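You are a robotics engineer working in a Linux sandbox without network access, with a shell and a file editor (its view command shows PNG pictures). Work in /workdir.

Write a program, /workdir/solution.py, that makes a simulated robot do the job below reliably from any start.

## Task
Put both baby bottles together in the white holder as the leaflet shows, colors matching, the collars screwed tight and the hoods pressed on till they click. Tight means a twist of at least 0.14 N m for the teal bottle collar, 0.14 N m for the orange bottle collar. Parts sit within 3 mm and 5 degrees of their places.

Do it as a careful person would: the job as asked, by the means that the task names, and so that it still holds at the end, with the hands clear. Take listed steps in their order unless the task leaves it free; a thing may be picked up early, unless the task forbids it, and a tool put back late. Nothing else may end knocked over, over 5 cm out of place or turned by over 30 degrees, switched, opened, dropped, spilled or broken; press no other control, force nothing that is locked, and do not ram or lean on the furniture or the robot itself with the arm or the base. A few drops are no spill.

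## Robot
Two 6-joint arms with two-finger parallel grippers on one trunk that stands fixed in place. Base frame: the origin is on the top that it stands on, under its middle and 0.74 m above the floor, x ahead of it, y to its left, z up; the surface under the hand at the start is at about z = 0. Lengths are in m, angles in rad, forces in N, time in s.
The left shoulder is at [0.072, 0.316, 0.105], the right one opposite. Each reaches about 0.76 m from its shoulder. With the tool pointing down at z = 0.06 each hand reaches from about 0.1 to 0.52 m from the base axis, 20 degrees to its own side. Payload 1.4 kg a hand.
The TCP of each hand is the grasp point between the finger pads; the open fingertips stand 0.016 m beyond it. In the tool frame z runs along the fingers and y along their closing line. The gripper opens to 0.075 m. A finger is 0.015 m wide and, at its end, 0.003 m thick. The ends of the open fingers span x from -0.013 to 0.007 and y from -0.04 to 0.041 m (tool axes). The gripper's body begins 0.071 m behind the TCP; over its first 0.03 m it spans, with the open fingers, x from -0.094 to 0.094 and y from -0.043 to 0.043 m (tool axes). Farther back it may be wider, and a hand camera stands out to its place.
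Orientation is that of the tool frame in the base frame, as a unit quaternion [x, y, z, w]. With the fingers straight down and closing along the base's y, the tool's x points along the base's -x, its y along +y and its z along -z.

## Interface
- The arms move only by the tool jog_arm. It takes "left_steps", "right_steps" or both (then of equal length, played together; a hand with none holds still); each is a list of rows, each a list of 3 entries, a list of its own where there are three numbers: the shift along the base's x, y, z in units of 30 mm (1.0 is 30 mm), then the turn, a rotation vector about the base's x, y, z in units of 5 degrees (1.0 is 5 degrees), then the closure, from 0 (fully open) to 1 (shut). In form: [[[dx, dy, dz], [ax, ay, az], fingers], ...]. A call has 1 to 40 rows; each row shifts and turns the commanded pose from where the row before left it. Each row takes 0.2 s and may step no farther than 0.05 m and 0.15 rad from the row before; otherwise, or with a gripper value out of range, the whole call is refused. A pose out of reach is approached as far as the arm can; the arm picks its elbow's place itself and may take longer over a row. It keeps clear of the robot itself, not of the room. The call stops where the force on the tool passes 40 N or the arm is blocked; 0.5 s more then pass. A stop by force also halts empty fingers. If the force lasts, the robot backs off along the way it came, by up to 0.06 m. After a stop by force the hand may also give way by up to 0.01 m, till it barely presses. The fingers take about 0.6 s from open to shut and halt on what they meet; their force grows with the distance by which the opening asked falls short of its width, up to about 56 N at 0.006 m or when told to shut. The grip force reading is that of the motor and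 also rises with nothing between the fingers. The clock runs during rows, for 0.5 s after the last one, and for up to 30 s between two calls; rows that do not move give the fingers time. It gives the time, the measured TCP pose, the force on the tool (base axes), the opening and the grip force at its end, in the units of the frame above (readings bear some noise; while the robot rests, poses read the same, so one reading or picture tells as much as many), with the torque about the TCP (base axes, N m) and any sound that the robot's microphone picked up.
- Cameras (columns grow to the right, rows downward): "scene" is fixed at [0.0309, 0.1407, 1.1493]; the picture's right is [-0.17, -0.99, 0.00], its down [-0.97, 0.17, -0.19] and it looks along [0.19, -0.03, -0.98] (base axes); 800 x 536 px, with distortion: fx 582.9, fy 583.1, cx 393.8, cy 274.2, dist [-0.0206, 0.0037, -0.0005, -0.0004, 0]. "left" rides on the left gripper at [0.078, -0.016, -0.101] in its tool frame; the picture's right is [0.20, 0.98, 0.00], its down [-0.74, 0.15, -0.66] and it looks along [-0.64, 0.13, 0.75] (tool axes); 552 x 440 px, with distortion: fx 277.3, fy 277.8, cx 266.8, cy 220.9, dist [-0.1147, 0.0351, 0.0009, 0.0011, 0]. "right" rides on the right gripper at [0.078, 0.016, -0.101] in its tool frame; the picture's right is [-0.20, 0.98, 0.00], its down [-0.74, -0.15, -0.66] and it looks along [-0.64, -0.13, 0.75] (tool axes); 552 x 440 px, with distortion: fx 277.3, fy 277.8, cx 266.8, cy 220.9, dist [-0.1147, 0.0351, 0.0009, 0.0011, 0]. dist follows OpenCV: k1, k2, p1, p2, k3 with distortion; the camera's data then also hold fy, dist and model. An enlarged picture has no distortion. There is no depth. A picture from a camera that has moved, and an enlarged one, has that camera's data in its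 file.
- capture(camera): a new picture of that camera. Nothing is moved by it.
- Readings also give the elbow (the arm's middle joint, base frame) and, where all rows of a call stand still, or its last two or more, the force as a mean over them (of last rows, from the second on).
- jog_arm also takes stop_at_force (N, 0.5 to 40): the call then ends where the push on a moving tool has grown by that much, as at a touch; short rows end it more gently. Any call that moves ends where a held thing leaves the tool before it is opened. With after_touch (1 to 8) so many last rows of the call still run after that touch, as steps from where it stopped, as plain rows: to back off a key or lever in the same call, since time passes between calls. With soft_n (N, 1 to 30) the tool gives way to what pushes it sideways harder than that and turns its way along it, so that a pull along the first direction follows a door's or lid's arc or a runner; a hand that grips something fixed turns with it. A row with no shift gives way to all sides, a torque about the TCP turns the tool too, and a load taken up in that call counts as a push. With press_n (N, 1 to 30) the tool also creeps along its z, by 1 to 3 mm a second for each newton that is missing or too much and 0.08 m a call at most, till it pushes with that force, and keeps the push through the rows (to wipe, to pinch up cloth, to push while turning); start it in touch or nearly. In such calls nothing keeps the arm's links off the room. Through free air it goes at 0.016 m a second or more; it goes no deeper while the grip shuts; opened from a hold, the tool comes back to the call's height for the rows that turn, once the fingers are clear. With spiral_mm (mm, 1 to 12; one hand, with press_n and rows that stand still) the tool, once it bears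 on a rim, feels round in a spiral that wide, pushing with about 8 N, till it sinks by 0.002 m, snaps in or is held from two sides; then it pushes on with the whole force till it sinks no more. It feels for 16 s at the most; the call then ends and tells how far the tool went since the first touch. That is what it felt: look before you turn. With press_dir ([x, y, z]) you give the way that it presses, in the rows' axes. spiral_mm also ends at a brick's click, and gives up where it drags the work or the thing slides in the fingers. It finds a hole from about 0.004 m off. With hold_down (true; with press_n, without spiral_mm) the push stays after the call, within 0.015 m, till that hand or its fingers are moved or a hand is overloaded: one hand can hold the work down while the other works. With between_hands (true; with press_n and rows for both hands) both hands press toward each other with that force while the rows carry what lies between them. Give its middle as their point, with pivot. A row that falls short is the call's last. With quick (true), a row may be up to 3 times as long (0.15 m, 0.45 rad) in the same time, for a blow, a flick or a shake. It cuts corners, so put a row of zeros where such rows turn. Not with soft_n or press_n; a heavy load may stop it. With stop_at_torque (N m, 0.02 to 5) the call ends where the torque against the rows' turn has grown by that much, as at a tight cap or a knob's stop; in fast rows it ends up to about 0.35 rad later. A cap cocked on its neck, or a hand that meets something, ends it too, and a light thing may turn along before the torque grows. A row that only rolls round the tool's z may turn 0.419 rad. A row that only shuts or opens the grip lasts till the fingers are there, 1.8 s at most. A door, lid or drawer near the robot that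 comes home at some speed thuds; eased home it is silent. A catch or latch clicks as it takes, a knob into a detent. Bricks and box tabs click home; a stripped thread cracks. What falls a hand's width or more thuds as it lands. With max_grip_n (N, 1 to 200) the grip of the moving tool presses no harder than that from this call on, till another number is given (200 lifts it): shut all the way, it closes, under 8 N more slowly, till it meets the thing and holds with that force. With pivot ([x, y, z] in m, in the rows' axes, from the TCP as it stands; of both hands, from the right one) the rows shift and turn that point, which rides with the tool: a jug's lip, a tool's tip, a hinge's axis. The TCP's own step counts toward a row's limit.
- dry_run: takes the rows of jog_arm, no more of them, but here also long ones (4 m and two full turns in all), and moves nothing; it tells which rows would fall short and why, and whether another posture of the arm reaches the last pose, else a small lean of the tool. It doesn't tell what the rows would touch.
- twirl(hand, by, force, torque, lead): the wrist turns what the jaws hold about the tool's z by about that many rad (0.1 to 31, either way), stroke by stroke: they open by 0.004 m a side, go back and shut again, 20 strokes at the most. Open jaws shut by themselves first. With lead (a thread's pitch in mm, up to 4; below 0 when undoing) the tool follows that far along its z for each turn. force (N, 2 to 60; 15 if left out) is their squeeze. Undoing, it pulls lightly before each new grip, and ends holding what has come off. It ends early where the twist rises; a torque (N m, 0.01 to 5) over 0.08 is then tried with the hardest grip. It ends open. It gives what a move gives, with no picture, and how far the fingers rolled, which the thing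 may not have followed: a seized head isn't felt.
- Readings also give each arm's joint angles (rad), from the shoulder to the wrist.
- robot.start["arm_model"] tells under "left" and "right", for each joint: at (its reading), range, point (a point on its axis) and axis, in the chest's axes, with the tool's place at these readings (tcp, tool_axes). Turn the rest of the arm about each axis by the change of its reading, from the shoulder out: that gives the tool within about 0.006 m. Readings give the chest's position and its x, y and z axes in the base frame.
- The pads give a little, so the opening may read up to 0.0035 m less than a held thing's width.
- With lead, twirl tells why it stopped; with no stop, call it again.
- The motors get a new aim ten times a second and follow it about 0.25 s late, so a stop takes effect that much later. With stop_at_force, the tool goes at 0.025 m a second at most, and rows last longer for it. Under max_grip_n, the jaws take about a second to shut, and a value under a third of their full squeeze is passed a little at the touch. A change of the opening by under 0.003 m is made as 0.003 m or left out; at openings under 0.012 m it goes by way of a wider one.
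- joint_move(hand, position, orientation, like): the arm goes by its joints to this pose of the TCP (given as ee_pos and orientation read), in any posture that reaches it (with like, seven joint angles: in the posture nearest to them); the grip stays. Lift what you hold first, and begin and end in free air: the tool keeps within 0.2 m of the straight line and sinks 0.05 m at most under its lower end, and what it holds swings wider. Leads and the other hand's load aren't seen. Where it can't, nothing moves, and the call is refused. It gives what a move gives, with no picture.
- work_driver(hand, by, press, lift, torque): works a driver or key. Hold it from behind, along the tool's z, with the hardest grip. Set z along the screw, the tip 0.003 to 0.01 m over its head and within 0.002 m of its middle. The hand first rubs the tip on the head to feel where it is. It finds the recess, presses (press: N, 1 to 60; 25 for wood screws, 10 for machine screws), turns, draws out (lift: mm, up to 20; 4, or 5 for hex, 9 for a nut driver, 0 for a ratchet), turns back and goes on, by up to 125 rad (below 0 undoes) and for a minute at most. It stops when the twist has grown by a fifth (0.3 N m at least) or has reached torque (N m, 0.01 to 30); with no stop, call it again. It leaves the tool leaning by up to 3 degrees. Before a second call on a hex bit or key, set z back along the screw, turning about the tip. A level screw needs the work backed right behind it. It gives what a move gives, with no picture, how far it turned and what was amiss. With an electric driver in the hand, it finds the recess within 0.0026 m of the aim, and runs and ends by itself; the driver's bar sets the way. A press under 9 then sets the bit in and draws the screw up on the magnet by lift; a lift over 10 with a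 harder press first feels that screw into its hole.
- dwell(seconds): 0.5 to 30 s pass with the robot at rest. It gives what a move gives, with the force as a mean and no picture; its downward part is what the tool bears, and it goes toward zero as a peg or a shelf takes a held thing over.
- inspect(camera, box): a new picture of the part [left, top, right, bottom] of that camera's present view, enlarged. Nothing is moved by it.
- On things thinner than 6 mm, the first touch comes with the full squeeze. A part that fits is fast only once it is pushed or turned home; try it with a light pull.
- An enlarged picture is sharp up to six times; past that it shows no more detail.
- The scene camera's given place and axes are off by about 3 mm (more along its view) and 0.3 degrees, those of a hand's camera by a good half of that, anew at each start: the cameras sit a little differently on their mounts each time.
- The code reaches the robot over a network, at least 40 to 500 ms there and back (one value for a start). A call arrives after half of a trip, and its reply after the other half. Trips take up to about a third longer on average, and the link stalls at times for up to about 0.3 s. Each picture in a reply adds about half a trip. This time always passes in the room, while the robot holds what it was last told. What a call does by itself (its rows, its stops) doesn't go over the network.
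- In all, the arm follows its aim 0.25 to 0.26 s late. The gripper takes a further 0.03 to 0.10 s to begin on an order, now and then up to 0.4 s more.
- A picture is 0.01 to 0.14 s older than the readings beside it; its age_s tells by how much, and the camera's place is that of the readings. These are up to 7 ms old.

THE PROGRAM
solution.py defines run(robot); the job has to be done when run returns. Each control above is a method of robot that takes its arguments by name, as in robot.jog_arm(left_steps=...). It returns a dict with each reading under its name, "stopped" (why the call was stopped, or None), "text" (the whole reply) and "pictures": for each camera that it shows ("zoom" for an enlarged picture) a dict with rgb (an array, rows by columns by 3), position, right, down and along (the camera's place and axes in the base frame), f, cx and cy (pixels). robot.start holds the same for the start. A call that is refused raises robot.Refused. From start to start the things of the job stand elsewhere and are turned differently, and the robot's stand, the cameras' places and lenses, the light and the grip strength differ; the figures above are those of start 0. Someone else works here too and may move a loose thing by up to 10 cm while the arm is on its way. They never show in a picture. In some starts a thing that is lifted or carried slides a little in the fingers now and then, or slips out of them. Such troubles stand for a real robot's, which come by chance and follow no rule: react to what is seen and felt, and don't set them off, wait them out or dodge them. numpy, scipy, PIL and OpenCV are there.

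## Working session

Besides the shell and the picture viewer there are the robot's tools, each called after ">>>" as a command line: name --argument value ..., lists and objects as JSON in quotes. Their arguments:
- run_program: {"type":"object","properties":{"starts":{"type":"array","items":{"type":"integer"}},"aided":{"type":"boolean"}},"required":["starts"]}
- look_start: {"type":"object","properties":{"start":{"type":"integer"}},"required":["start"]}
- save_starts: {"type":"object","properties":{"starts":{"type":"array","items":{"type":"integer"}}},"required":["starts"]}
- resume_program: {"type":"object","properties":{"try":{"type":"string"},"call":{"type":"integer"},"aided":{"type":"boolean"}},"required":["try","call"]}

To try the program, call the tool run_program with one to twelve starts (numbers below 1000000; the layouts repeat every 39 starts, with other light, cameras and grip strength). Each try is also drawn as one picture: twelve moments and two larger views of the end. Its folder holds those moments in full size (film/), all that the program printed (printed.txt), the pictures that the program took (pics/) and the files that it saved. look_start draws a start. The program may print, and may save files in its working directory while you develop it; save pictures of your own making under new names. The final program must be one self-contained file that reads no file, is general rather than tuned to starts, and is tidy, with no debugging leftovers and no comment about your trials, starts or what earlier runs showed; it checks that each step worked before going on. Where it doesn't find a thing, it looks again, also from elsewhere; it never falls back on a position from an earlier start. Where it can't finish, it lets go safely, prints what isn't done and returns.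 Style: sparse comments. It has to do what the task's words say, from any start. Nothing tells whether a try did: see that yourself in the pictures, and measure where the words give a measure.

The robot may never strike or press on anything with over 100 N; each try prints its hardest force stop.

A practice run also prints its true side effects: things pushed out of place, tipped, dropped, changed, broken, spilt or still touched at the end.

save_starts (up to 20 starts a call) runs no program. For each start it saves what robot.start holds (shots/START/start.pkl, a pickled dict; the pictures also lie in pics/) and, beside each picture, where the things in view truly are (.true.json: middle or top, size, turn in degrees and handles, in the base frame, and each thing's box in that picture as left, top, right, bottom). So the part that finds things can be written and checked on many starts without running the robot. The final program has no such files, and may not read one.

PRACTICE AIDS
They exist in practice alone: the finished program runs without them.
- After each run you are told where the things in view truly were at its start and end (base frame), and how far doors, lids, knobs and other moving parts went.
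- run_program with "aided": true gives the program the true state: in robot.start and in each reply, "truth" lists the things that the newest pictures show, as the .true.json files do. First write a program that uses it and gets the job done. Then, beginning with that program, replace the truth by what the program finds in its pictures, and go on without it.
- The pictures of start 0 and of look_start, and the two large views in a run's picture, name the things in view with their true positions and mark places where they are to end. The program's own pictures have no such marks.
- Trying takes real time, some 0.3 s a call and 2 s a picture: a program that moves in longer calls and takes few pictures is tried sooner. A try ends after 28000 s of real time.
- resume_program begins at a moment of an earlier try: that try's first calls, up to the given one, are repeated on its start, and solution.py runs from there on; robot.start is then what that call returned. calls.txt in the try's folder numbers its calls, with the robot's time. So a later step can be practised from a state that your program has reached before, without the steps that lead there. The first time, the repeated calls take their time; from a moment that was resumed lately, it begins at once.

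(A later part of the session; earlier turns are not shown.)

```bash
        P=carry(b.T,np.array([[x,y,0] for x,y in((-1,-1),(-1,1),(1,1),(1,-1))])*b.half); cv2.polylines(c.rgb,[c.project(P*[1,1,0]).astype(np.int32)],True,(255,0,255),2)
    for p in job.parts:
        if p.T is not None: draw(c.rgb,c,p.shape,inv(c.T)@p.T,(0,255,255))
    cv2.imwrite('/tmp/d%d.png'%n,cv2.resize(c.rgb[150:,50:1850],None,fx=.5,fy=.5,interpolation=cv2.INTER_AREA)[...,::-1])
P
sed -i '/^HOME = /d' dev/aid.py; export OMP_NUM_THREADS=1; (python dev/td8.py 42 50 55 58 $(seq 0 2 38) > /tmp/o1 2>&1 &  python dev/td8.py 70 74 53 64 $(seq 1 2 38) > /tmp/o2 2>&1; wait); cat /tmp/o1 /tmp/o2
```

```text
42 l0.93 h0.99 s0.95 pegs2 cl8 sve:hid 20s
50 l0.88 h0.99 s0.90 pegs2 cl13 tbo:hid?(3,0) 22s
55 l0.89 h0.99 s0.95 pegs2 cl8 22s
58 l0.88 h0.99 s0.91 pegs3 cl15 23s
0 l0.89 h0.96 s0.83 pegs2 cl6 sbo:hid?(10,0) 20s
2 s0.86 pegs2 cl10 oho:hid?(284,67) 22s
4 l0.87 h0.78 s0.86 pegs2 cl12 oho:hid tbo:hid?(514,0) tco:hid?(521,90) 20s
6 l0.84 h0.79 s0.87 pegs2 cl12 tve:hid?(1071,0) tco:hid?(331,90) 21s
8 l0.72 h0.97 s0.91 pegs2 cl5 sbo:MISS?(1,0) tve:hid tco:hid 17s
10 l0.82 h0.83 s0.83 pegs4 cl8 sbo:hid?(518,90) tbo:hid?(977,90) tte!BAD(664,0) 19s
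12 l0.95 h0.84 pegs0 cl10 sve:MISS?(920,1) tte!BAD(748,0) 21s
14 l0.85 s0.72 pegs2 cl7 oco!BAD(391,90) oho!BAD(121,0) tte!BAD(161,0) 19s
16 l0.89 h0.97 s0.89 pegs2 cl7 oho:hid tbo:hid?(410,0) tco:hid?(24,90) 20s
18 l0.91 h0.83 s0.88 pegs2 cl12 sbo!BAD(273,0) sve:hid?(1118,1) oco:hid?(328,90) oho:hid tte!BAD(94,0) tho:hid 20s
20 l0.78 h0.91 s0.81 pegs2 cl14 oho:hid tte:hid?(11,0) tco:hid?(328,90) 20s
22 l0.91 s0.81 pegs4 cl16 sbo!BAD(401,90) tve:hid tte!BAD(199,0) 21s
24 l0.82 h0.93 s0.81 pegs2 cl6 sbo:hid?(620,90) oco:hid?(239,90) tbo:MISS?(1,0) tte:MISS?(1,0) tho:hid?(299,67) 18s
26 l0.94 h0.57 s0.86 pegs3 cl10 sbo:MISS?(5,0) sve:hid?(986,1) tbo:hid?(341,0) 19s
28 l0.94 h0.98 s0.89 pegs3 cl7 sbo:MISS tte!BAD(276,0) oco!BAD(288,0) oho:MISS tbo:hid?(536,0) tte:hid?(407,65) 17s
30 l0.98 h0.84 s0.89 pegs2 cl6 tbo:hid?(804,0) tve:hid 19s
32 l0.97 h0.85 s0.77 pegs2 cl10 sbo:MISS?(11,0) tte:hid?(995,65)?(799,0) oco:MISS?(15,0) tbo!BAD(799,0) tte:hid?(995,65)?(799,0) tco:hid?(352,90) 17s
34 l0.90 h0.96 s0.80 pegs2 cl13 sve:hid?(933,1) oco:hid?(258,90) tve:hid?(1073,0) 16s
36 l0.74 h0.82 s0.90 pegs3 cl13 oho:hid tve:hid tte:MISS?(188,65) tho:hid 16s
38 l0.89 h0.82 s0.88 pegs2 cl10 sbo:MISS?(30,90) sve:hid tbo!BAD(1187,90) 16s
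70 l0.65 h0.99 s0.94 pegs3 cl6 tte!BAD(161,65) tte:MISS?(3,0) 22s
74 l0.67 h0.64 s0.74 pegs3 cl36 oco!BAD(21,0) oho:hid?(914,180) tbo:hid?(1055,90) tve:hid 22s
53 l0.89 h0.92 s0.68 pegs2 cl11 sbo:MISS?(942,0) sve:MISS?(1188,4) tte:MISS?(872,0) 22s
64 l0.97 h0.99 s0.88 pegs2 cl9 sbo:MISS?(352,0) tho:MISS?(11,0) 21s
1 l0.91 h0.92 s0.85 pegs2 cl5 sbo:MISS?(361,0) tco:hid tho:hid 18s
3 l0.88 h0.95 s0.82 pegs2 cl6 sbo:hid?(232,90) oco:hid tve:hid tte!BAD(256,0) 18s
5 l0.89 pegs0 cl12 sve!BAD(304,0) tbo:hid?(395,90) tve!BAD(946,0) 21s
7 l0.95 s0.69 pegs4 cl8 sbo:hid?(249,90) 19s
9 l0.90 h0.93 s0.91 pegs2 cl10 sve:hid?(1202,1) tbo:hid?(649,0) tve:hid?(1062,0) 20s
11 l0.99 h0.88 s0.85 pegs2 cl10 tbo:hid?(1110,0) tco!BAD(358,90) 19s
13 l0.81 h0.84 s0.91 pegs2 cl13 oco:hid oho:hid tbo!BAD(156,0) tco!BAD(194,90) tho!BAD(189,180) 20s
15 l0.88 h0.89 s0.92 pegs2 cl8 sbo:MISS?(291,0) sve:hid tte!BAD(139,0) oho:hid tho:hid 17s
17 l0.99 h0.87 pegs0 cl4 tte!BAD(348,0) tve:hid 18s
19 l0.85 h0.86 s0.84 pegs3 cl6 tve:hid?(756,0) tte:MISS?(12,13) 16s
21 l0.93 h0.94 s0.88 pegs3 cl9 oco:hid?(412,90) oho:hid 18s
23 l0.90 h0.84 s0.81 pegs2 cl10 sve:hid?(1177,1) tte!BAD(929,0) oco:hid?(302,90) tve:hid tte:hid?(8,0) tco:hid?(343,90) 21s
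25 l0.89 h0.87 s0.77 pegs2 cl12 sbo:MISS?(13,0) tbo:MISS?(11,0) tho:MISS?(9,0) 20s
27 l0.89 h0.96 pegs0 cl9 sve!BAD(239,1) tve:hid?(913,3) 19s
29 l0.85 h0.85 s0.86 pegs4 cl10 oho:hid tbo!BAD(761,0) tte:hid?(633,65) 20s
31 l0.84 h0.95 s0.89 pegs2 cl11 sbo:MISS?(200,90) tte!BAD(796,65) tte!BAD(371,65) tco:hid?(347,90) 20s
33 l0.87 h0.99 s0.82 pegs4 cl10 sbo:MISS?(7,0) sve:hid?(994,1) oco:hid?(22,90) tco:hid?(434,90) tho:hid 17s
35  pegs0 cl9 sbo:hid?(209,0) tte:hid?(324,0)?(109,0) oho:hid tte:hid?(324,0)?(109,0) 15s
37 l0.91 h0.91 pegs0 cl4 sve:hid tbo:hid?(260,0) tve:hid 16s
```

```bash
cd /workdir && cat mk && wc -l src/*.py dev/*.py
```

```text
#!/bin/sh
cd /workdir; cat src/kin.py src/vis.py src/arm.py src/cal.py src/parts.py src/find.py src/rig.py src/scout.py src/plan.py src/job.py "$@" > solution.py; python -m py_compile solution.py
   227 src/arm.py
    83 src/cal.py
   172 src/find.py
   303 src/job.py
    97 src/kin.py
   144 src/parts.py
   116 src/plan.py
   251 src/rig.py
   212 src/scout.py
   271 src/vis.py
    44 dev/_e6.py
     4 dev/_state.py
    32 dev/aid.py
    32 dev/arc.py
    46 dev/cal1.py
    18 dev/cal2.py
    28 dev/cal3.py
    29 dev/cal4.py
    23 dev/col.py
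    40 dev/e1.py
    42 dev/e10.py
    16 dev/e11.py
    19 dev/e2.py
    36 dev/e3.py
    47 dev/e4.py
    21 dev/e5.py
    70 dev/e6.py
    21 dev/e7.py
    42 dev/e8.py
    58 dev/e9.py
    23 dev/g1.py
    23 dev/g2.py
    11 dev/lib.py
    13 dev/mont.py
    11 dev/mont2.py
    46 dev/prof.py
    26 dev/resume.py
    12 dev/show.py
    12 dev/stats.py
    25 dev/td.py
    39 dev/td2.py
    19 dev/td3.py
    20 dev/td4.py
    31 dev/td5.py
    23 dev/td6.py
    11 dev/td7.py
    26 dev/td8.py
    11 dev/tk.py
    26 dev/tp.py
    69 dev/util.py
  3021 total
```

```bash
cd /workdir && cat src/kin.py src/vis.py
```

```text
import numpy as np
import cv2
from scipy.spatial.transform import Rotation as Rot

UP = np.array([0.0, 0.0, 1.0])


def unit(v):
    v = np.asarray(v, float)
    return v / np.maximum(np.linalg.norm(v, axis=-1, keepdims=True), 1e-12)


def rot(v):
    return Rot.from_rotvec(v).as_matrix()


def rotvec(R):
    return Rot.from_matrix(R).as_rotvec()


def pose(R, p):
    T = np.zeros(np.broadcast_shapes(np.shape(R)[:-2], np.shape(p)[:-1]) + (4, 4))
    T[..., :3, :3], T[..., :3, 3], T[..., 3, 3] = R, p, 1
    return T


def inv(T):
    return pose(T[:3, :3].T, -T[:3, :3].T @ T[:3, 3])


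def tool_axes(heading, tilt=0.0):
    """Closing line level; the fingers lean from straight down toward the heading."""
    return rot(np.multiply.outer(heading, UP)) @ rot(np.multiply.outer(tilt, [0, -1, 0])) @ np.diag([-1.0, 1.0, -1.0])


class Kin:
    UPPER, FORE, BEND, WRIST, HAND, CRANK = 0.264, 0.25224, 0.24017, 0.074, 0.1663, 0.044
    LO = np.array([-2.583, -1.536, 0.035, -1.536, 0.035, -2.059])
    HI = np.array([3.019, 2.059, 3.054, 1.536, 3.107, 2.059])

    def __init__(self, side):
        self.s = 1.0 if side == 'right' else -1.0
        self.base = np.array([0.06, -0.3 * self.s, 0.105])

    def chain(self, q):
        """Joint points, joint axes and tool pose for joint angles q (..., 6)."""
        q = np.asarray(q, float)
        a = self.s * q[..., 0]
        zero = np.zeros_like(a)
        out = np.stack([np.cos(a), np.sin(a), zero], -1)
        lat = np.stack([-np.sin(a), np.cos(a), zero], -1)
        ray = lambda t: out * np.sin(t)[..., None] + UP * np.cos(t)[..., None]
        sh = self.base + 0.02 * out
        el = sh + self.UPPER * ray(q[..., 1])
        w4 = el + self.FORE * ray(q[..., 1] + q[..., 2] - self.BEND)
        phi = q[..., 1] + q[..., 2] + q[..., 3]
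        d, n = ray(phi), ray(phi + np.pi / 2)
        w5 = w4 + self.WRIST * d
        b = (self.s * (q[..., 4] - np.pi / 2))[..., None]
        z = d * np.cos(b) - lat * np.sin(b)
        y0 = lat * np.cos(b) + d * np.sin(b)
        c = (self.s * q[..., 5])[..., None]
        x = n * np.cos(c) + y0 * np.sin(c)
        R = np.stack([x, np.cross(z, x), z], -1)
        p = w5 + self.HAND * z + self.CRANK * x
        points = np.stack([self.base + 0 * sh, sh, el, w4, w5, w5], -2)
        axes = np.stack([self.s * UP + 0 * sh, lat, lat, lat, self.s * n, self.s * z], -2)
        return points, axes, R, p

    def fk(self, q):
        return pose(*self.chain(q)[2:])

    def ik(self, R, p):
        """Joint angles (..., 6) with the elbow up, and the margin to the nearest limit."""
        R, p = np.asarray(R, float), np.asarray(p, float)
        x, z = R[..., 0], R[..., 2]
        w = p - self.HAND * z - self.CRANK * x - self.base
        a = np.arctan2(w[..., 1], w[..., 0])
        zero = np.zeros_like(a)
        out = np.stack([np.cos(a), np.sin(a), zero], -1)
        lat = np.stack([-np.sin(a), np.cos(a), zero], -1)
        dot = lambda u, v: np.sum(u * v, -1)
        b = -np.arcsin(np.clip(dot(z, lat), -1, 1))
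        phi = (np.arctan2(dot(z, out), z[..., 2] + zero) + 0.8) % (2 * np.pi) - 0.8
        d = out * np.sin(phi)[..., None] + UP * np.cos(phi)[..., None]
        n = out * np.cos(phi)[..., None] - UP * np.sin(phi)[..., None]
        y0 = lat * np.cos(b)[..., None] + d * np.sin(b)[..., None]
        c = np.arctan2(dot(x, y0), dot(x, n))
        r = dot(w, out) - 0.02 - self.WRIST * np.sin(phi)
        h = w[..., 2] - self.WRIST * np.cos(phi)
        cos = (r * r + h * h - self.UPPER ** 2 - self.FORE ** 2) / (2 * self.UPPER * self.FORE)
        e = np.arccos(np.clip(cos, -1, 1))
        q2 = np.arctan2(r, h) - np.arctan2(self.FORE * np.sin(e), self.UPPER + self.FORE * np.cos(e))
        q3 = e + self.BEND
        q = np.stack([self.s * a, q2, q3, phi - q2 - q3, np.pi / 2 + self.s * b, self.s * c], -1)
        margin = np.minimum(q - self.LO, self.HI - q).min(-1)
        return q, np.minimum(margin, np.where(np.abs(cos) < 1, e - 0.3, -1.0))


TINT = np.array([[-.7, .7, .2], [-.75, .45, .45], [.7, 0, -.7], [-.65, 0, .75], [0, .3, .95], [-.4, .2, .9]])
GREEN, TEAL, ORANGE, BLUE, WHITE, CREAM = range(6)


def twist(x):
    return pose(rot(x[3:]), x[:3])


def untwist(T):
    return np.r_[T[:3, 3], rotvec(T[:3, :3])]


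def carry(T, P):
    return np.asarray(P) @ T[:3, :3].T + T[:3, 3]


class View:
    """An undistorted picture with its camera."""

    def __init__(self, pic):
        self.rgb, self.f, self.c = pic['rgb'], pic['f'], np.array([pic['cx'], pic['cy']])
        self.h, self.w = self.rgb.shape[:2]
        self.k = pic.get('dist')
        if self.k is not None:
            K = lambda fy: np.array([[self.f, 0, self.c[0]], [0, fy, self.c[1]], [0, 0, 1]])
            self.rgb = cv2.undistort(self.rgb, K(pic['fy']), np.asarray(self.k, float), None, K(self.f))
        u, _, vt = np.linalg.svd(np.stack([pic['right'], pic['down'], pic['along']], 1))
        self.T = pose(u @ vt, pic['position'])
        self.blurs = {}

    def soft(self, sigma):
        if sigma not in self.blurs:
            self.blurs[sigma] = cv2.GaussianBlur(self.rgb.astype(np.float32), (0, 0), sigma) + 12
        return self.blurs[sigma]

    def logs(self, sigma):
        if -sigma not in self.blurs:
            self.blurs[-sigma] = np.log(self.soft(sigma))
        return self.blurs[-sigma]

    def edginess(self, uv, n, tint, blur):
        step = sample(self.logs(blur), uv - 1.3 * blur * n) - sample(self.logs(blur), uv + 1.3 * blur * n)
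        r = np.clip(contrast(step, tint), 0, None) * self.inside(uv)
        return r / (r + 0.15)

    def pixel(self, C):
        return self.f * C[..., :2] / np.maximum(C[..., 2:], 1e-3) + self.c

    def distort(self, uv):
        r2 = np.minimum(np.sum((uv - self.c) ** 2, -1, keepdims=True) / self.f ** 2, 2)
        return uv if self.k is None else self.c + (uv - self.c) * (1 + self.k[0] * r2 + self.k[1] * r2 ** 2)

    def project(self, P):
        return self.pixel(carry(inv(self.T), P))

    def inside(self, uv, edge=2):
        return (uv[..., 0] > edge) & (uv[..., 0] < self.w - 1 - edge) & (uv[..., 1] > edge) & (uv[..., 1] < self.h - 1 - edge)

    def at_height(self, uv, z):
        d = np.concatenate([(np.asarray(uv, float) - self.c) / self.f, np.ones(np.shape(uv)[:-1] + (1,))], -1) @ self.T[:3, :3].T
        return self.T[:3, 3] + d * ((z - self.T[2, 3]) / d[..., 2:])


def sample(image, uv):
    uv = uv.astype(np.float32)
    return cv2.remap(image, uv[..., 0], uv[..., 1], cv2.INTER_LINEAR, borderMode=cv2.BORDER_REPLICATE)


def circle_edge(r, z, tint, sign=1, n=48, centre=(0, 0)):
    """Edge samples: point, tangent, direction away from the tinted side, tint."""
    a = (np.arange(n) + 0.5) * 2 * np.pi / n
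    out = np.stack([np.cos(a), np.sin(a), 0 * a], 1)
    return np.c_[r * out + [centre[0], centre[1], z], np.cross(UP, out), sign * out, np.full(n, tint)]


def line_edge(a, b, out, tint, n):
    a, b = np.asarray(a, float), np.asarray(b, float)
    t = ((np.arange(n) + 0.5) / n)[:, None]
    return np.c_[a + (b - a) * t, np.tile(np.r_[unit(b - a), out, tint], (n, 1))]


class Holder:
    HALF, TOP, HOLE, RING, BORE = (0.0996, 0.0476), 0.032, 0.052, 0.0377, 0.0305

    def edges(self, eye):
        (a, b), z = self.HALF, self.TOP
        E = []
        for x, tint in ((-self.HOLE, TEAL), (self.HOLE, ORANGE)):
            E += [circle_edge(self.RING, z, tint, 1, 48, (x, 0)), circle_edge(self.BORE, z, tint, -1, 32, (x, 0))]
        for s in (-1, 1):
            if s * eye[1] < b:
                E.append(line_edge([-a, s * b, z], [a, s * b, z], [0, s, 0], WHITE, 40))
            if s * eye[0] < a:
                E.append(line_edge([s * a, -b, z], [s * a, b, z], [s, 0, 0], WHITE, 20))
        return np.vstack(E)

    def hides(self, eye, P, reach, grow):
        """Whether the points lie below the top and behind or inside the block."""
        d = P - eye
        ta, tb = (np.array([[-self.HALF[0], -self.HALF[1], 0], [*self.HALF, self.TOP + grow]])[:, None] - eye) / (d + 1e-12)
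        return np.minimum(ta, tb).max(1) < np.minimum(np.maximum(ta, tb).min(1), reach)


class Lathe:
    """A solid of revolution; profile and rings (r, z, tint, side of the tint) in mm."""

    def __init__(self, profile, tint, rings=()):
        P = np.array(profile, float) / 1000
        self.P = np.vstack([[0, P[0, 1]], P, [0, P[-1, 1]]])
        self.step = np.diff(self.P, axis=0)
        self.normal = unit(self.step[:, ::-1] * [1, -1])
        self.tint = np.broadcast_to(tint, len(self.step))
        self.rings, self.radius, self.height = rings, P[:, 0].max(), P[-1, 1]

    def hides(self, eye, P, reach=1.0, grow=0.0):
        """Whether the rays from the eye to P, times reach, pass through the solid."""
        d = (P - eye)[:, None]
        keep = self.step[:, 1] > 0
        (r, z), (dr, dz) = self.P[:-1][keep].T, self.step[keep].T
        rise = np.where(np.abs(d[..., 2]) < 1e-9, 1e-9, d[..., 2])
        ta, tb = (z - eye[2]) / rise, (z + dz - eye[2]) / rise
        lo, hi = np.maximum(np.minimum(ta, tb), 0), np.minimum(np.maximum(ta, tb), np.reshape(reach, (-1, 1)))
        r0, r1 = r + grow + dr / dz * (eye[2] - z), dr / dz * rise
        a, b, c = np.sum(d[..., :2] ** 2, -1) - r1 ** 2, d[..., :2] @ eye[:2] - r0 * r1, eye[:2] @ eye[:2] - r0 ** 2
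        mid = np.clip(-b / np.where(np.abs(a) < 1e-12, 1e-12, a), lo, hi)
        least = np.minimum.reduce([(a * t + 2 * b) * t + c for t in (lo, hi, mid)])
        return ((least < 0) & (lo < hi)).any(1)

    def edges(self, eye):
        E, rho, phi = [], np.hypot(*eye[:2]) + 1e-9, np.arctan2(eye[1], eye[0])
        facing = lambda C, n: n[0] * np.sum((eye - C[:, :3]) * C[:, 6:9], 1) + n[1] * (eye[2] - C[:, 2]) > 0
        for i in range(1, len(self.step)):
            (r, z), na, nb = self.P[i], self.normal[i - 1], self.normal[i]
            if na[0] * nb[1] - na[1] * nb[0] > 0:
                C = circle_edge(r, z, min(self.tint[i - 1:i + 1]), 1, int(r / 0.0005) + 8)
                C = C[facing(C, na) != facing(C, nb)]
                C[:, 6:9] = unit(C[:, 6:9] * (na + nb)[0] + UP * (na + nb)[1])
                E.append(C)
            if nb[0] > 0 and abs(cos := (r - nb[1] * (eye[2] - z) / nb[0]) / rho) < 1:
                for a in (phi - np.arccos(cos), phi + np.arccos(cos)):
                    spun = lambda p: [p[0] * np.cos(a), p[0] * np.sin(a), p[1]]
                    n = int(np.linalg.norm(self.step[i]) / 0.003) + 1
                    E.append(line_edge(spun(self.P[i]), spun(self.P[i + 1]), spun(nb), self.tint[i], n))
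        E = np.vstack(E)
        ray = unit(E[:, :3] - eye)
        out = unit(np.cross(ray, E[:, 3:6]))
        out *= np.sign(np.sum(out * E[:, 6:9], 1))[:, None]
        E = [E[~self.hides(eye, E[:, :3] + 0.0004 * out, 3.0)]]
        for r, z, tint, side in self.rings:
            C = circle_edge(r / 1000, z / 1000, tint, -1, int(r * 2) + 8)
            if side:
                C = C[np.sum(C[:, 6:9] * unit(C[:, :3] - eye), 1) > 0.2]
                C[:, 6:9] = -side * UP
            E.append(C[~self.hides(eye, C[:, :3] + 0.0015 * unit(eye - C[:, :3]))])
        return np.vstack(E)


def image_edges(view, E, T):
    """Pixel, outward normal and camera point of edge samples E of a body at T in the camera frame."""
    C = carry(T, E[:, :3])
    uv = view.pixel(C)
    t = unit(view.pixel(C + 1e-4 * E[:, 3:6] @ T[:3, :3].T) - uv)
    n = np.stack([t[:, 1], -t[:, 0]], 1)
    away = view.pixel(C + 1e-4 * E[:, 6:9] @ T[:3, :3].T) - uv
    return uv, n * np.where(np.sum(n * away, 1) < 0, -1, 1)[:, None], C


def contrast(d, tint):
    """How strongly colour steps d (..., 3) speak for an edge of the tint; cream may be lighter or darker than its ground."""
    return np.maximum(np.sum(d * TINT[tint].astype(np.float32), -1), (tint == CREAM) * 0.3 * np.linalg.norm(d, axis=-1) - 0.03)


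def responses(view, uv, n, tint, step, half):
    """Edge strength along each normal at offsets -half..half steps."""
    sigma = 0.8 if step < 1.5 else 2 ** round(np.log2(step * 0.6))
    s = np.arange(-half - 4, half + 5) * step
    t = np.stack([-n[:, 1], n[:, 0]], 1) * 1.5 * step
    line = uv[:, None] + n[:, None] * s[None, :, None]
    col = sum(sample(view.soft(sigma), line + k * t[:, None]) for k in (-1, 0, 1)) / 3
    d = 2 * (col[:, 3:-5] - col[:, 5:-3]) / (col[:, :-8] + col[:, 8:])
    return contrast(d, tint[:, None]) * view.inside(line[:, 4:-4])


def find_edges(view, uv, n, tint, step, half):
    """Offset in pixels of the likeliest edge on each normal, and its weight."""
    r = responses(view, uv, n, tint, step, half)
    k = np.arange(-half, half + 1)
    peak = np.zeros_like(r, bool)
    peak[:, 1:-1] = (r[:, 1:-1] >= r[:, :-2]) & (r[:, 1:-1] > r[:, 2:])
    strength = np.clip(r, 0, None) ** 2
    strength = strength / (strength + 0.12 ** 2)
    i = np.clip(np.argmax(peak * strength * np.exp(-(k / half) ** 2), 1), 1, 2 * half - 1)
    rows = np.arange(len(r))
    lo, mid, hi = r[rows, i - 1], r[rows, i], r[rows, i + 1]
    shift = np.clip(0.5 * (lo - hi) / np.minimum(lo - 2 * mid + hi, -1e-6), -0.5, 0.5)
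    return (k[i] + shift) * step, peak[rows, i] * strength[rows, i]


def edge_jacobian(view, C, n, T):
    """Change of the normal offsets with a small twist of the body in its own frame."""
    g = np.c_[n, -np.sum(n * C[:, :2], 1) / C[:, 2]] * (view.f / C[:, 2:]) @ T[:3, :3]
    return np.c_[g, np.cross(carry(inv(T), C), g)]


def search(view, E, T, cov, rng, keep=3):
    """The poses near T, within its covariance, whose outline best follows the picture's edges."""
    E = E[::len(E) // 130 + 1]
    uv, n, C = image_edges(view, E, T)
    val, vec = np.linalg.eigh(cov)
    root = vec * np.sqrt(np.clip(val, 0, None))
    _, reach, axes = np.linalg.svd(edge_jacobian(view, C, n, T) @ root / np.sqrt(len(E)), full_matrices=False)
    blur = float(np.clip(2 ** np.round(np.log2(reach[0] / 3 + 1e-3)), 1, 8))
    active = reach > blur / 2
    Z = rng.normal(0, 1.3, (1500, 6)) * active
    for _ in range(3):
        X = Z @ axes @ root.T
        P = view.pixel(carry(T, E[:, :3] @ np.swapaxes(rot(X[:, 3:]), 1, 2) + X[:, None, :3]))
        score = view.edginess(P, n, E[:, 9].astype(int), blur).mean(1) - 0.002 * np.sum(Z ** 2, 1)
        best = []
        for _ in range(keep):
            best.append(np.argmax(score))
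            score[np.linalg.norm((Z - Z[best[-1]]) * reach, axis=1) < 2 * blur] -= 1
        Z = np.repeat(Z[best], 150, 0)
        Z += rng.normal(0, 1, Z.shape) * np.minimum(blur / (reach + 1e-6), 0.7) * (np.arange(len(Z)) % 150 > 0)[:, None]
        blur = max(blur / 2, 1.0)
    return X[best]


class Fit:
    """Pose of a shape in the camera frame from a prior (T, cov), with what the picture alone says about it."""

    def __init__(self, view, shape, T, cov, hidden, rng):
        self.view, self.shape, self.prior, self.cov, self.hidden = view, shape, T, cov + np.eye(6) * 1e-10, hidden
        self.T, self.quality, self.seen, self.surprise = T, 0.0, 0.0, 0.0
        E, share = self.visible(T)
        if len(E) >= 15:
            tries = [self.refine(x) for x in search(view, E, T, cov, rng)]
            self.T, self.quality, self.seen, self.surprise, self.info = max(tries, key=lambda t: t[1] * t[2] - 0.002 * t[3])

    def visible(self, T):
        E = self.shape.edges(inv(T)[:3, 3])
        C = carry(T, E[:, :3])
        good = self.view.inside(self.view.pixel(C), 4) & (C[:, 2] > 0.02) & ~self.hidden(carry(self.view.T, C))
        return E[good], good.mean()

    def refine(self, x):
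        stiff = np.linalg.inv(self.cov)
        for i, step in enumerate((2, 2, 1.4, 1, 1)):
            T = self.prior @ twist(x)
            if i in (0, 2):
                E, share = self.visible(T)
            if len(E) < 15:
                return T, 0.0, share, 0.0, np.zeros((6, 6))
            uv, n, C = image_edges(self.view, E, T)
            d, w = find_edges(self.view, uv, n, E[:, 9].astype(int), step, 4)
            J, dx = edge_jacobian(self.view, C, n, T), np.zeros(6)
            for scale in (2, 1.4, 1, 1):
                weight = w / (1 + ((d - J @ dx) / (1.3 * step * scale)) ** 2) ** 2
                info = J.T @ (J * weight[:, None]) / 1.5
                dx = np.linalg.solve(info + stiff, J.T @ (weight * d) / 1.5 - stiff @ x)
            x = untwist(twist(x) @ twist(dx))
        quality = np.mean(np.minimum(2 * w, 1) * (np.abs(d - J @ dx) < 1.5))
        return self.prior @ twist(x), quality, share, x @ stiff @ x, info

    def tempered(self, noise):
        """Pose and covariance, allowing for errors of that covariance in what the picture says."""
        stiff, damp = np.linalg.inv(self.cov), np.linalg.inv(np.eye(6) + self.info @ noise)
        cov = np.linalg.inv(stiff + damp @ self.info)
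        return self.prior @ twist(cov @ damp @ (stiff + self.info) @ untwist(inv(self.prior) @ self.T)), (cov + cov.T) / 2
```

```bash
cd /workdir && cat src/arm.py src/cal.py
```

```text
def adjoint(T):
    R, (x, y, z) = T[:3, :3], T[:3, 3]
    A = np.zeros((6, 6))
    A[:3, :3] = A[3:, 3:] = R
    A[:3, 3:] = np.array([[0, -z, y], [z, 0, -x], [-y, x, 0]]) @ R
    return A


def shifted(T, d):
    T = np.array(T)
    T[..., :3, 3] += d
    return T


def lifted(T, z):
    return shifted(T, np.multiply.outer(z, UP))


def standing(p):
    return pose(np.eye(3), p)


def gap(A, B):
    return np.linalg.norm(A[:3, 3] - B[:3, 3]), np.linalg.norm(rotvec(A[:3, :3] @ B[:3, :3].T))


class Block:
    """A box or a round post (half sizes r, r, h) to keep clear of."""

    def __init__(self, T, half, round=False):
        self.T, self.half, self.round = T, np.asarray(half, float), round
        self.back, self.reach = inv(T), np.linalg.norm(self.half)

    def distance(self, P):
        L = np.abs(carry(self.back, P))
        if self.round:
            d = np.stack([np.hypot(L[..., 0], L[..., 1]) - self.half[0], L[..., 2] - self.half[2]], -1)
        else:
            d = L - self.half
        return np.linalg.norm(np.maximum(d, 0), axis=-1) + np.minimum(d.max(-1), 0)


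def post(x, y, r, top):
    return Block(standing([x, y, 0]), [r, r, top], True)


def rod(a, b, r):
    a, b = np.asarray(a, float), np.asarray(b, float)
    return Block(pose(frame_along(b - a), (a + b) / 2), [r, r, np.linalg.norm(b - a) / 2], True)


def frame_along(z):
    """Axes with the given z and a level y."""
    z = unit(z)
    y = np.cross(UP, z) if abs(z[2]) < 0.8 else np.cross(z, [1, 0, 0])
    return np.stack([np.cross(unit(y), z), unit(y), z], 1)


# Balls (x, y beyond the pad, z, radius) that cover a finger, and the rest of the hand.
FINGER = np.array([(3.5, 1.5, 12.5, 3.5), (-3, 1.5, 12.5, 3.5), (3, 2, 5, 4), (-4, 2, 5, 4), (-10, 2, 4, 4),
                   (2, 3, -4, 5), (-8, 3, -4, 5), (-17, 3, -6, 5), (0, 6, -16, 7), (-14, 6, -16, 7), (-28, 6, -20, 7),
                   (-3, 9, -30, 10), (-22, 9, -30, 10), (-42, 9, -35, 10), (-6, 14, -48, 14), (-32, 14, -48, 14),
                   (-58, 14, -50, 14), (-82, 14, -57, 13)]) / 1000
PALM = np.array([(x, y, -76, 16) for x in (-7, -32, -57, -82) for y in (-29, 0, 29)] +
                [(-44, 0, -108, 34), (-44, 0, -140, 33), (-44, 0, -175, 32), (-85, 0, -98, 20)]) / 1000
STALK = np.array([(0, 3, -117, 12), (22, 7, -116, 12), (44, 11, -114, 12), (64, 14, -112, 12), (87, 17, -110, 22)]) / 1000
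FIXTURES = [post(0, 0, 0.057, 0.13), rod([0, 0, 0.1], [-0.2, 0, 0.55], 0.035)]
for _y in (-0.3, 0.3):
    FIXTURES += [post(0.06, _y, 0.052, 0.15), Block(standing([0.06, _y, 0]), [0.038, 0.102, 0.022])]


class Arm:
    """One arm, with a model of how its true pose differs from its readings."""
    DEG, STIFF = np.pi / 180, np.array([330, 330, 330, 12, 12, 12])
    MEAN = np.r_[0, 0, 0, np.array([0, -0.5, 0, 0, 0, 0, 0, 0, 0, 0.16, 0.16, 0.5, 0.5]) * DEG]
    SIGMA = np.r_[0.006, 0.006, 0.005, np.array([0.5, 0.8, 0.4, 0.7, 0.8, 1.0, 2.5, 3, 2.5, 0.06, 0.08, 0.4, 0.6]) * DEG]

    def __init__(self, side):
        self.side, self.kin = side, Kin(side)
        self.error = self.MEAN.copy()
        self.closure, self.opening = 0.0, 0.075

    def sag(self, q, error):
        P, A, R, p = self.kin.chain(q)
        masses = [(1.2, (P[..., 1, :] + P[..., 2, :]) / 2), (1.0, (P[..., 2, :] + P[..., 3, :]) / 2),
                  (0.45, (P[..., 3, :] + P[..., 4, :]) / 2), (1.0, p + R @ [-0.042, 0, -0.113])]
        dq = np.zeros(np.shape(q)) + error[6:12]
        for j in range(1, 5):
            moment = sum(m * (c - P[..., j, :]) for m, c in masses[j - 1:])
            dq[..., j] += error[11 + j] * 9.81 * np.sum(A[..., j, :] * np.cross(UP, moment), -1)
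        return dq

    def footing(self, error):
        return standing(self.kin.base) @ twist(error[:6]) @ standing(-self.kin.base)

    def true(self, q, error=None):
        error = self.error if error is None else error
        return self.footing(error) @ self.kin.fk(q + self.sag(q, error))

    def jacobian(self, q):
        back = inv(self.true(q))
        return np.stack([untwist(back @ self.true(q, self.error + d)) / 1e-4 for d in np.eye(16) * 1e-4], 1)

    def solve(self, T):
        """Joint readings that truly put the tool at T (..., 4, 4), and their margin to limits and singularities."""
        T = inv(self.footing(self.error)) @ T
        true, margin = self.kin.ik(T[..., :3, :3], T[..., :3, 3])
        q = true - self.sag(true - self.error[6:12], self.error)
        return q, np.where(margin < -0.2, margin, self.freedom(q))

    def levers(self, q):
        """Torque on each joint from a newton that pushes the tool upward."""
        P, A, _, p = self.kin.chain(q)
        return np.cross(A, p[..., None, :] - P)[..., 2]

    def leaning(self, q, force):
        """The aim at which the soft joints, held at q, push down with that force."""
        return q - force * self.levers(q) / self.STIFF

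    def freedom(self, q):
        P = self.kin.chain(q)[0]
        out = np.sum((P[..., 4, :2] - P[..., 0, :2]) * unit(P[..., 1, :2] - P[..., 0, :2]), -1)
        lo, hi = np.maximum(self.kin.LO, [-2.2, -9, 0.5, -9, 0.25, -9]), np.minimum(self.kin.HI, [2.2, 9, 9, 9, 2.89, 9])
        return np.minimum(np.minimum(q - lo, hi - q).min(-1), (out - 0.06) * 4)

    def hand_balls(self, opening):
        fingers = FINGER + [0, opening / 2, 0, 0]
        return np.vstack([fingers, fingers * [1, -1, 1, 1], PALM, STALK * [1, self.kin.s, 1, 1]])

    def balls(self, q, opening=None, load=None):
        """Centres (..., n, 3) and radii of balls that cover the links, the hand and a load (balls in tool axes)."""
        P, A, R, p = self.kin.chain(q + self.sag(q, self.error))
        sh, el, w4, w5 = (P[..., i, :] for i in range(1, 5))
        knee = el + 0.045 * np.cross(unit(w4 - el), A[..., 1, :])
        links = [(sh + (el - sh) * t, 0.045) for t in (0.25, 0.5, 0.75)] + [(el, 0.055), (knee, 0.05)]
        links += [(knee + (w4 - knee) * t, 0.04) for t in (0.2, 0.4, 0.6, 0.8)]
        links += [(w4, 0.047), (w5 - 0.055 * self.kin.s * A[..., 4, :], 0.045)]
        hand = self.hand_balls(self.opening if opening is None else opening)
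        if load is not None:
            hand = np.vstack([hand, load])
        C = np.concatenate([np.stack([c for c, _ in links], -2), p[..., None, :] + hand[:, :3] @ np.swapaxes(R, -1, -2)], -2)
        return carry(self.footing(self.error), C), np.r_[[r for _, r in links], hand[:, 3]]


LINKS = 11


def clearance(arm, Q, blocks, other=None, opening=None, load=None, tips=0.0, floor=0.0):
    """Least distance, up to 0.05 m, of the arm at each of Q (n, 6) from the blocks, the table and both arms."""
    C, r = arm.balls(Q, opening, load)
    D = C[..., 2] - r - floor
    D[:, :3] = 0.05
    D[:, LINKS:LINKS + 2 * len(FINGER)] += tips
    D = np.minimum(D, 0.05)
    for b in blocks + FIXTURES:
        near = np.linalg.norm(C - b.T[:3, 3], axis=-1) < b.reach + r + 0.05
        if np.allclose(b.T[:2, 3], arm.kin.base[:2]):
            near[:, :4] = False
        if near.any():
            D[near] = np.minimum(D[near], b.distance(C[near]) - np.broadcast_to(r, near.shape)[near])
    D = D.min(1)
    free = np.r_[LINKS:LINKS + 2 * len(FINGER) + 12, LINKS + 2 * len(FINGER) + len(PALM):len(r)]
    own = np.linalg.norm(C[:, free, None] - C[:, None, :9], axis=-1) - r[free, None] - r[:9]
    D = np.minimum(D, own.min((1, 2)) + 0.004)
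    if other is not None:
        O, s = other
        for c, radius in zip(O, s):
            near = np.linalg.norm(C[:, [3, 7, 9, LINKS]] - c, axis=-1).min(1) < 0.3
            if near.any():
                D[near] = np.minimum(D[near], (np.linalg.norm(C[near] - c, axis=-1) - r).min(1) - radius - 0.008)
    return D


LEVER = np.array([0.45, 0.45, 0.4, 0.27, 0.2, 0.13])


def between(a, b, step=0.02):
    n = int(np.linalg.norm((b - a) * LEVER) / step) + 1
    return a + (b - a) * np.linspace(0, 1, n + 1)[:, None]


def find_route(arm, start, goal, room, rng, margin=0.02):
    """Joint waypoints from start to goal that keep the margin, or less only close to the ends; None if there are none."""
    ends = np.array([start, goal])
    tight, cramped = room(ends) - 0.003, arm.freedom(ends) - 0.01

    def ok(Q):
        away = np.linalg.norm((Q[:, None] - ends) * LEVER, axis=-1)
        need = np.minimum(margin, (tight + 0.25 * np.maximum(away - 0.02, 0)).min(1))
        return (room(Q) >= need) & (arm.freedom(Q) >= np.minimum(0.02, (cramped + 0.2 * away).min(1)))

    def clear(a, b):
        return ok(between(a, b)).all()

    def grow(tree, target):
        i = int(np.argmin(np.linalg.norm((np.array([q for q, _ in tree]) - target) * LEVER, axis=1)))
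        Q = between(tree[i][0], target)
        good = ok(Q)
        n = len(Q) if good.all() else int(np.argmin(good))
        for k in sorted({*range(5, n, 5), n - 1} if n > 1 else ()):
            tree.append((Q[k], i))
            i = len(tree) - 1
        return n == len(Q), n > 1

    def trace(tree):
        i, out = len(tree) - 1, []
        while i is not None:
            out.append(tree[i][0])
            i = tree[i][1]
        return out

    if clear(start, goal):
        return [start, goal]
    trees = [[(start, None)], [(goal, None)]]
    for i in range(500):
        a, b = trees[i % 2], trees[1 - i % 2]
        target = start + (goal - start) * rng.uniform(0, 1) + rng.normal(0, 0.2 + i / 400, 6) - [0, 0.25, 0.25, 0, 0, 0]
        if grow(a, np.clip(target, arm.kin.LO, arm.kin.HI))[1] and grow(b, a[-1][0])[0]:
            path = trace(trees[0])[::-1] + trace(trees[1])
            out, k = [start], 0
            while k < len(path) - 1:
                k = next((j for j in range(len(path) - 1, k + 1, -1) if clear(path[k], path[j])), k + 1)
                out.append(path[k])
            return out
    return None


def spread(*sigmas):
    """Covariance of a twist from three lengths in mm and three angles in degrees."""
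    return np.diag((np.array(sigmas) * np.repeat([1e-3, np.pi / 180], 3)) ** 2)


def loose(T, mm=3.0, height=1.0, turn=3.0, lean=0.5, round=True):
    """Covariance of a thing at T that rests on something: unsure mainly along the table."""
    A = np.kron(np.eye(2), T[:3, :3].T)
    cov = A @ spread(mm, mm, height, lean, lean, turn) @ A.T
    if round:
        cov[5], cov[:, 5] = 0, 0
    return cov


def seen_from(T, cov):
    """A covariance in the frame in which T is given, in the frame of T."""
    A = adjoint(inv(T))
    return A @ cov @ A.T


class Calibration:
    """Kalman filter over the errors of both arms and all cameras, with the holder as the target."""
    SLOT = {'left': slice(0, 22), 'right': slice(22, 44), 'scene': slice(44, 50)}
    NOISE = spread(0.35, 0.35, 0.35, 0.1, 0.1, 0.1)

    def __init__(self, arms, mounts):
        self.arms, self.mounts = arms, mounts
        hand = np.r_[Arm.SIGMA ** 2, np.diag(spread(1.7, 1.7, 2.5, 0.2, 0.2, 0.2))]
        self.x = np.r_[Arm.MEAN, np.zeros(6), Arm.MEAN, np.zeros(15)]
        self.P = np.diag(np.r_[hand, hand, np.diag(spread(3, 3, 6, 0.3, 0.3, 0.3)), np.zeros(3)])

    def camera(self, name, q, x=None):
        e = (self.x if x is None else x)[self.SLOT[name]]
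        mount = self.mounts[name] @ twist(e[-6:])
        return mount if name == 'scene' else self.arms[name].true(q, e[:16]) @ mount

    def holder(self, x=None):
        x = self.x if x is None else x
        return pose(rot([0, 0, x[52]]), [x[50], x[51], 0])

    def loosen(self, mm, T=None):
        """The holder may have shifted by so much, from T if that is given."""
        self.P[50:, 50:] += np.diag(np.array([1e-3, 1e-3, 5e-3]) * mm) ** 2
        if T is not None:
            self.x[50:] = T[0, 3], T[1, 3], np.arctan2(T[1, 0], T[0, 0])

    def expect(self, name, q, x=None):
        """The holder in the camera frame and how it changes with the state."""
        x = self.x if x is None else x
        view = lambda x: inv(self.camera(name, q, x)) @ self.holder(x)
        T, J = view(x), np.zeros((6, len(x)))
        for i in np.r_[self.SLOT[name], 50:53]:
            J[:, i] = untwist(inv(T) @ view(x + 1e-5 * np.eye(len(x))[i])) / 1e-5
        return T, J

    def prior(self, name, q):
        T, J = self.expect(name, q)
        return T, J @ self.P @ J.T + seen_from(T, self.NOISE)

    def doubt(self, name, q):
        """Covariance of the camera's pose, in its own frame."""
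        T, J = self.expect(name, q)
        return seen_from(inv(T), J[:, :50] @ self.P[:50, :50] @ J[:, :50].T) + self.NOISE

    def update(self, name, q, T, info):
        """Take in a sighting of the holder, unless it contradicts the others."""
        noise = 2 * np.linalg.inv(info + np.eye(6)) + seen_from(T, self.NOISE)
        x = self.x
        for _ in range(3):
            guess, J = self.expect(name, q, x)
            miss = untwist(inv(guess) @ T) + J @ (x - self.x)
            S = J @ self.P @ J.T + noise
            gain = self.P @ J.T @ np.linalg.inv(S)
            x = self.x + gain @ miss
        self.surprise = miss @ np.linalg.solve(S, miss)
        if self.surprise > 45:
            return False
        self.x, self.P = x, self.P - gain @ S @ gain.T
        for side, arm in self.arms.items():
            arm.error = self.x[self.SLOT[side]][:16]
        return True
```

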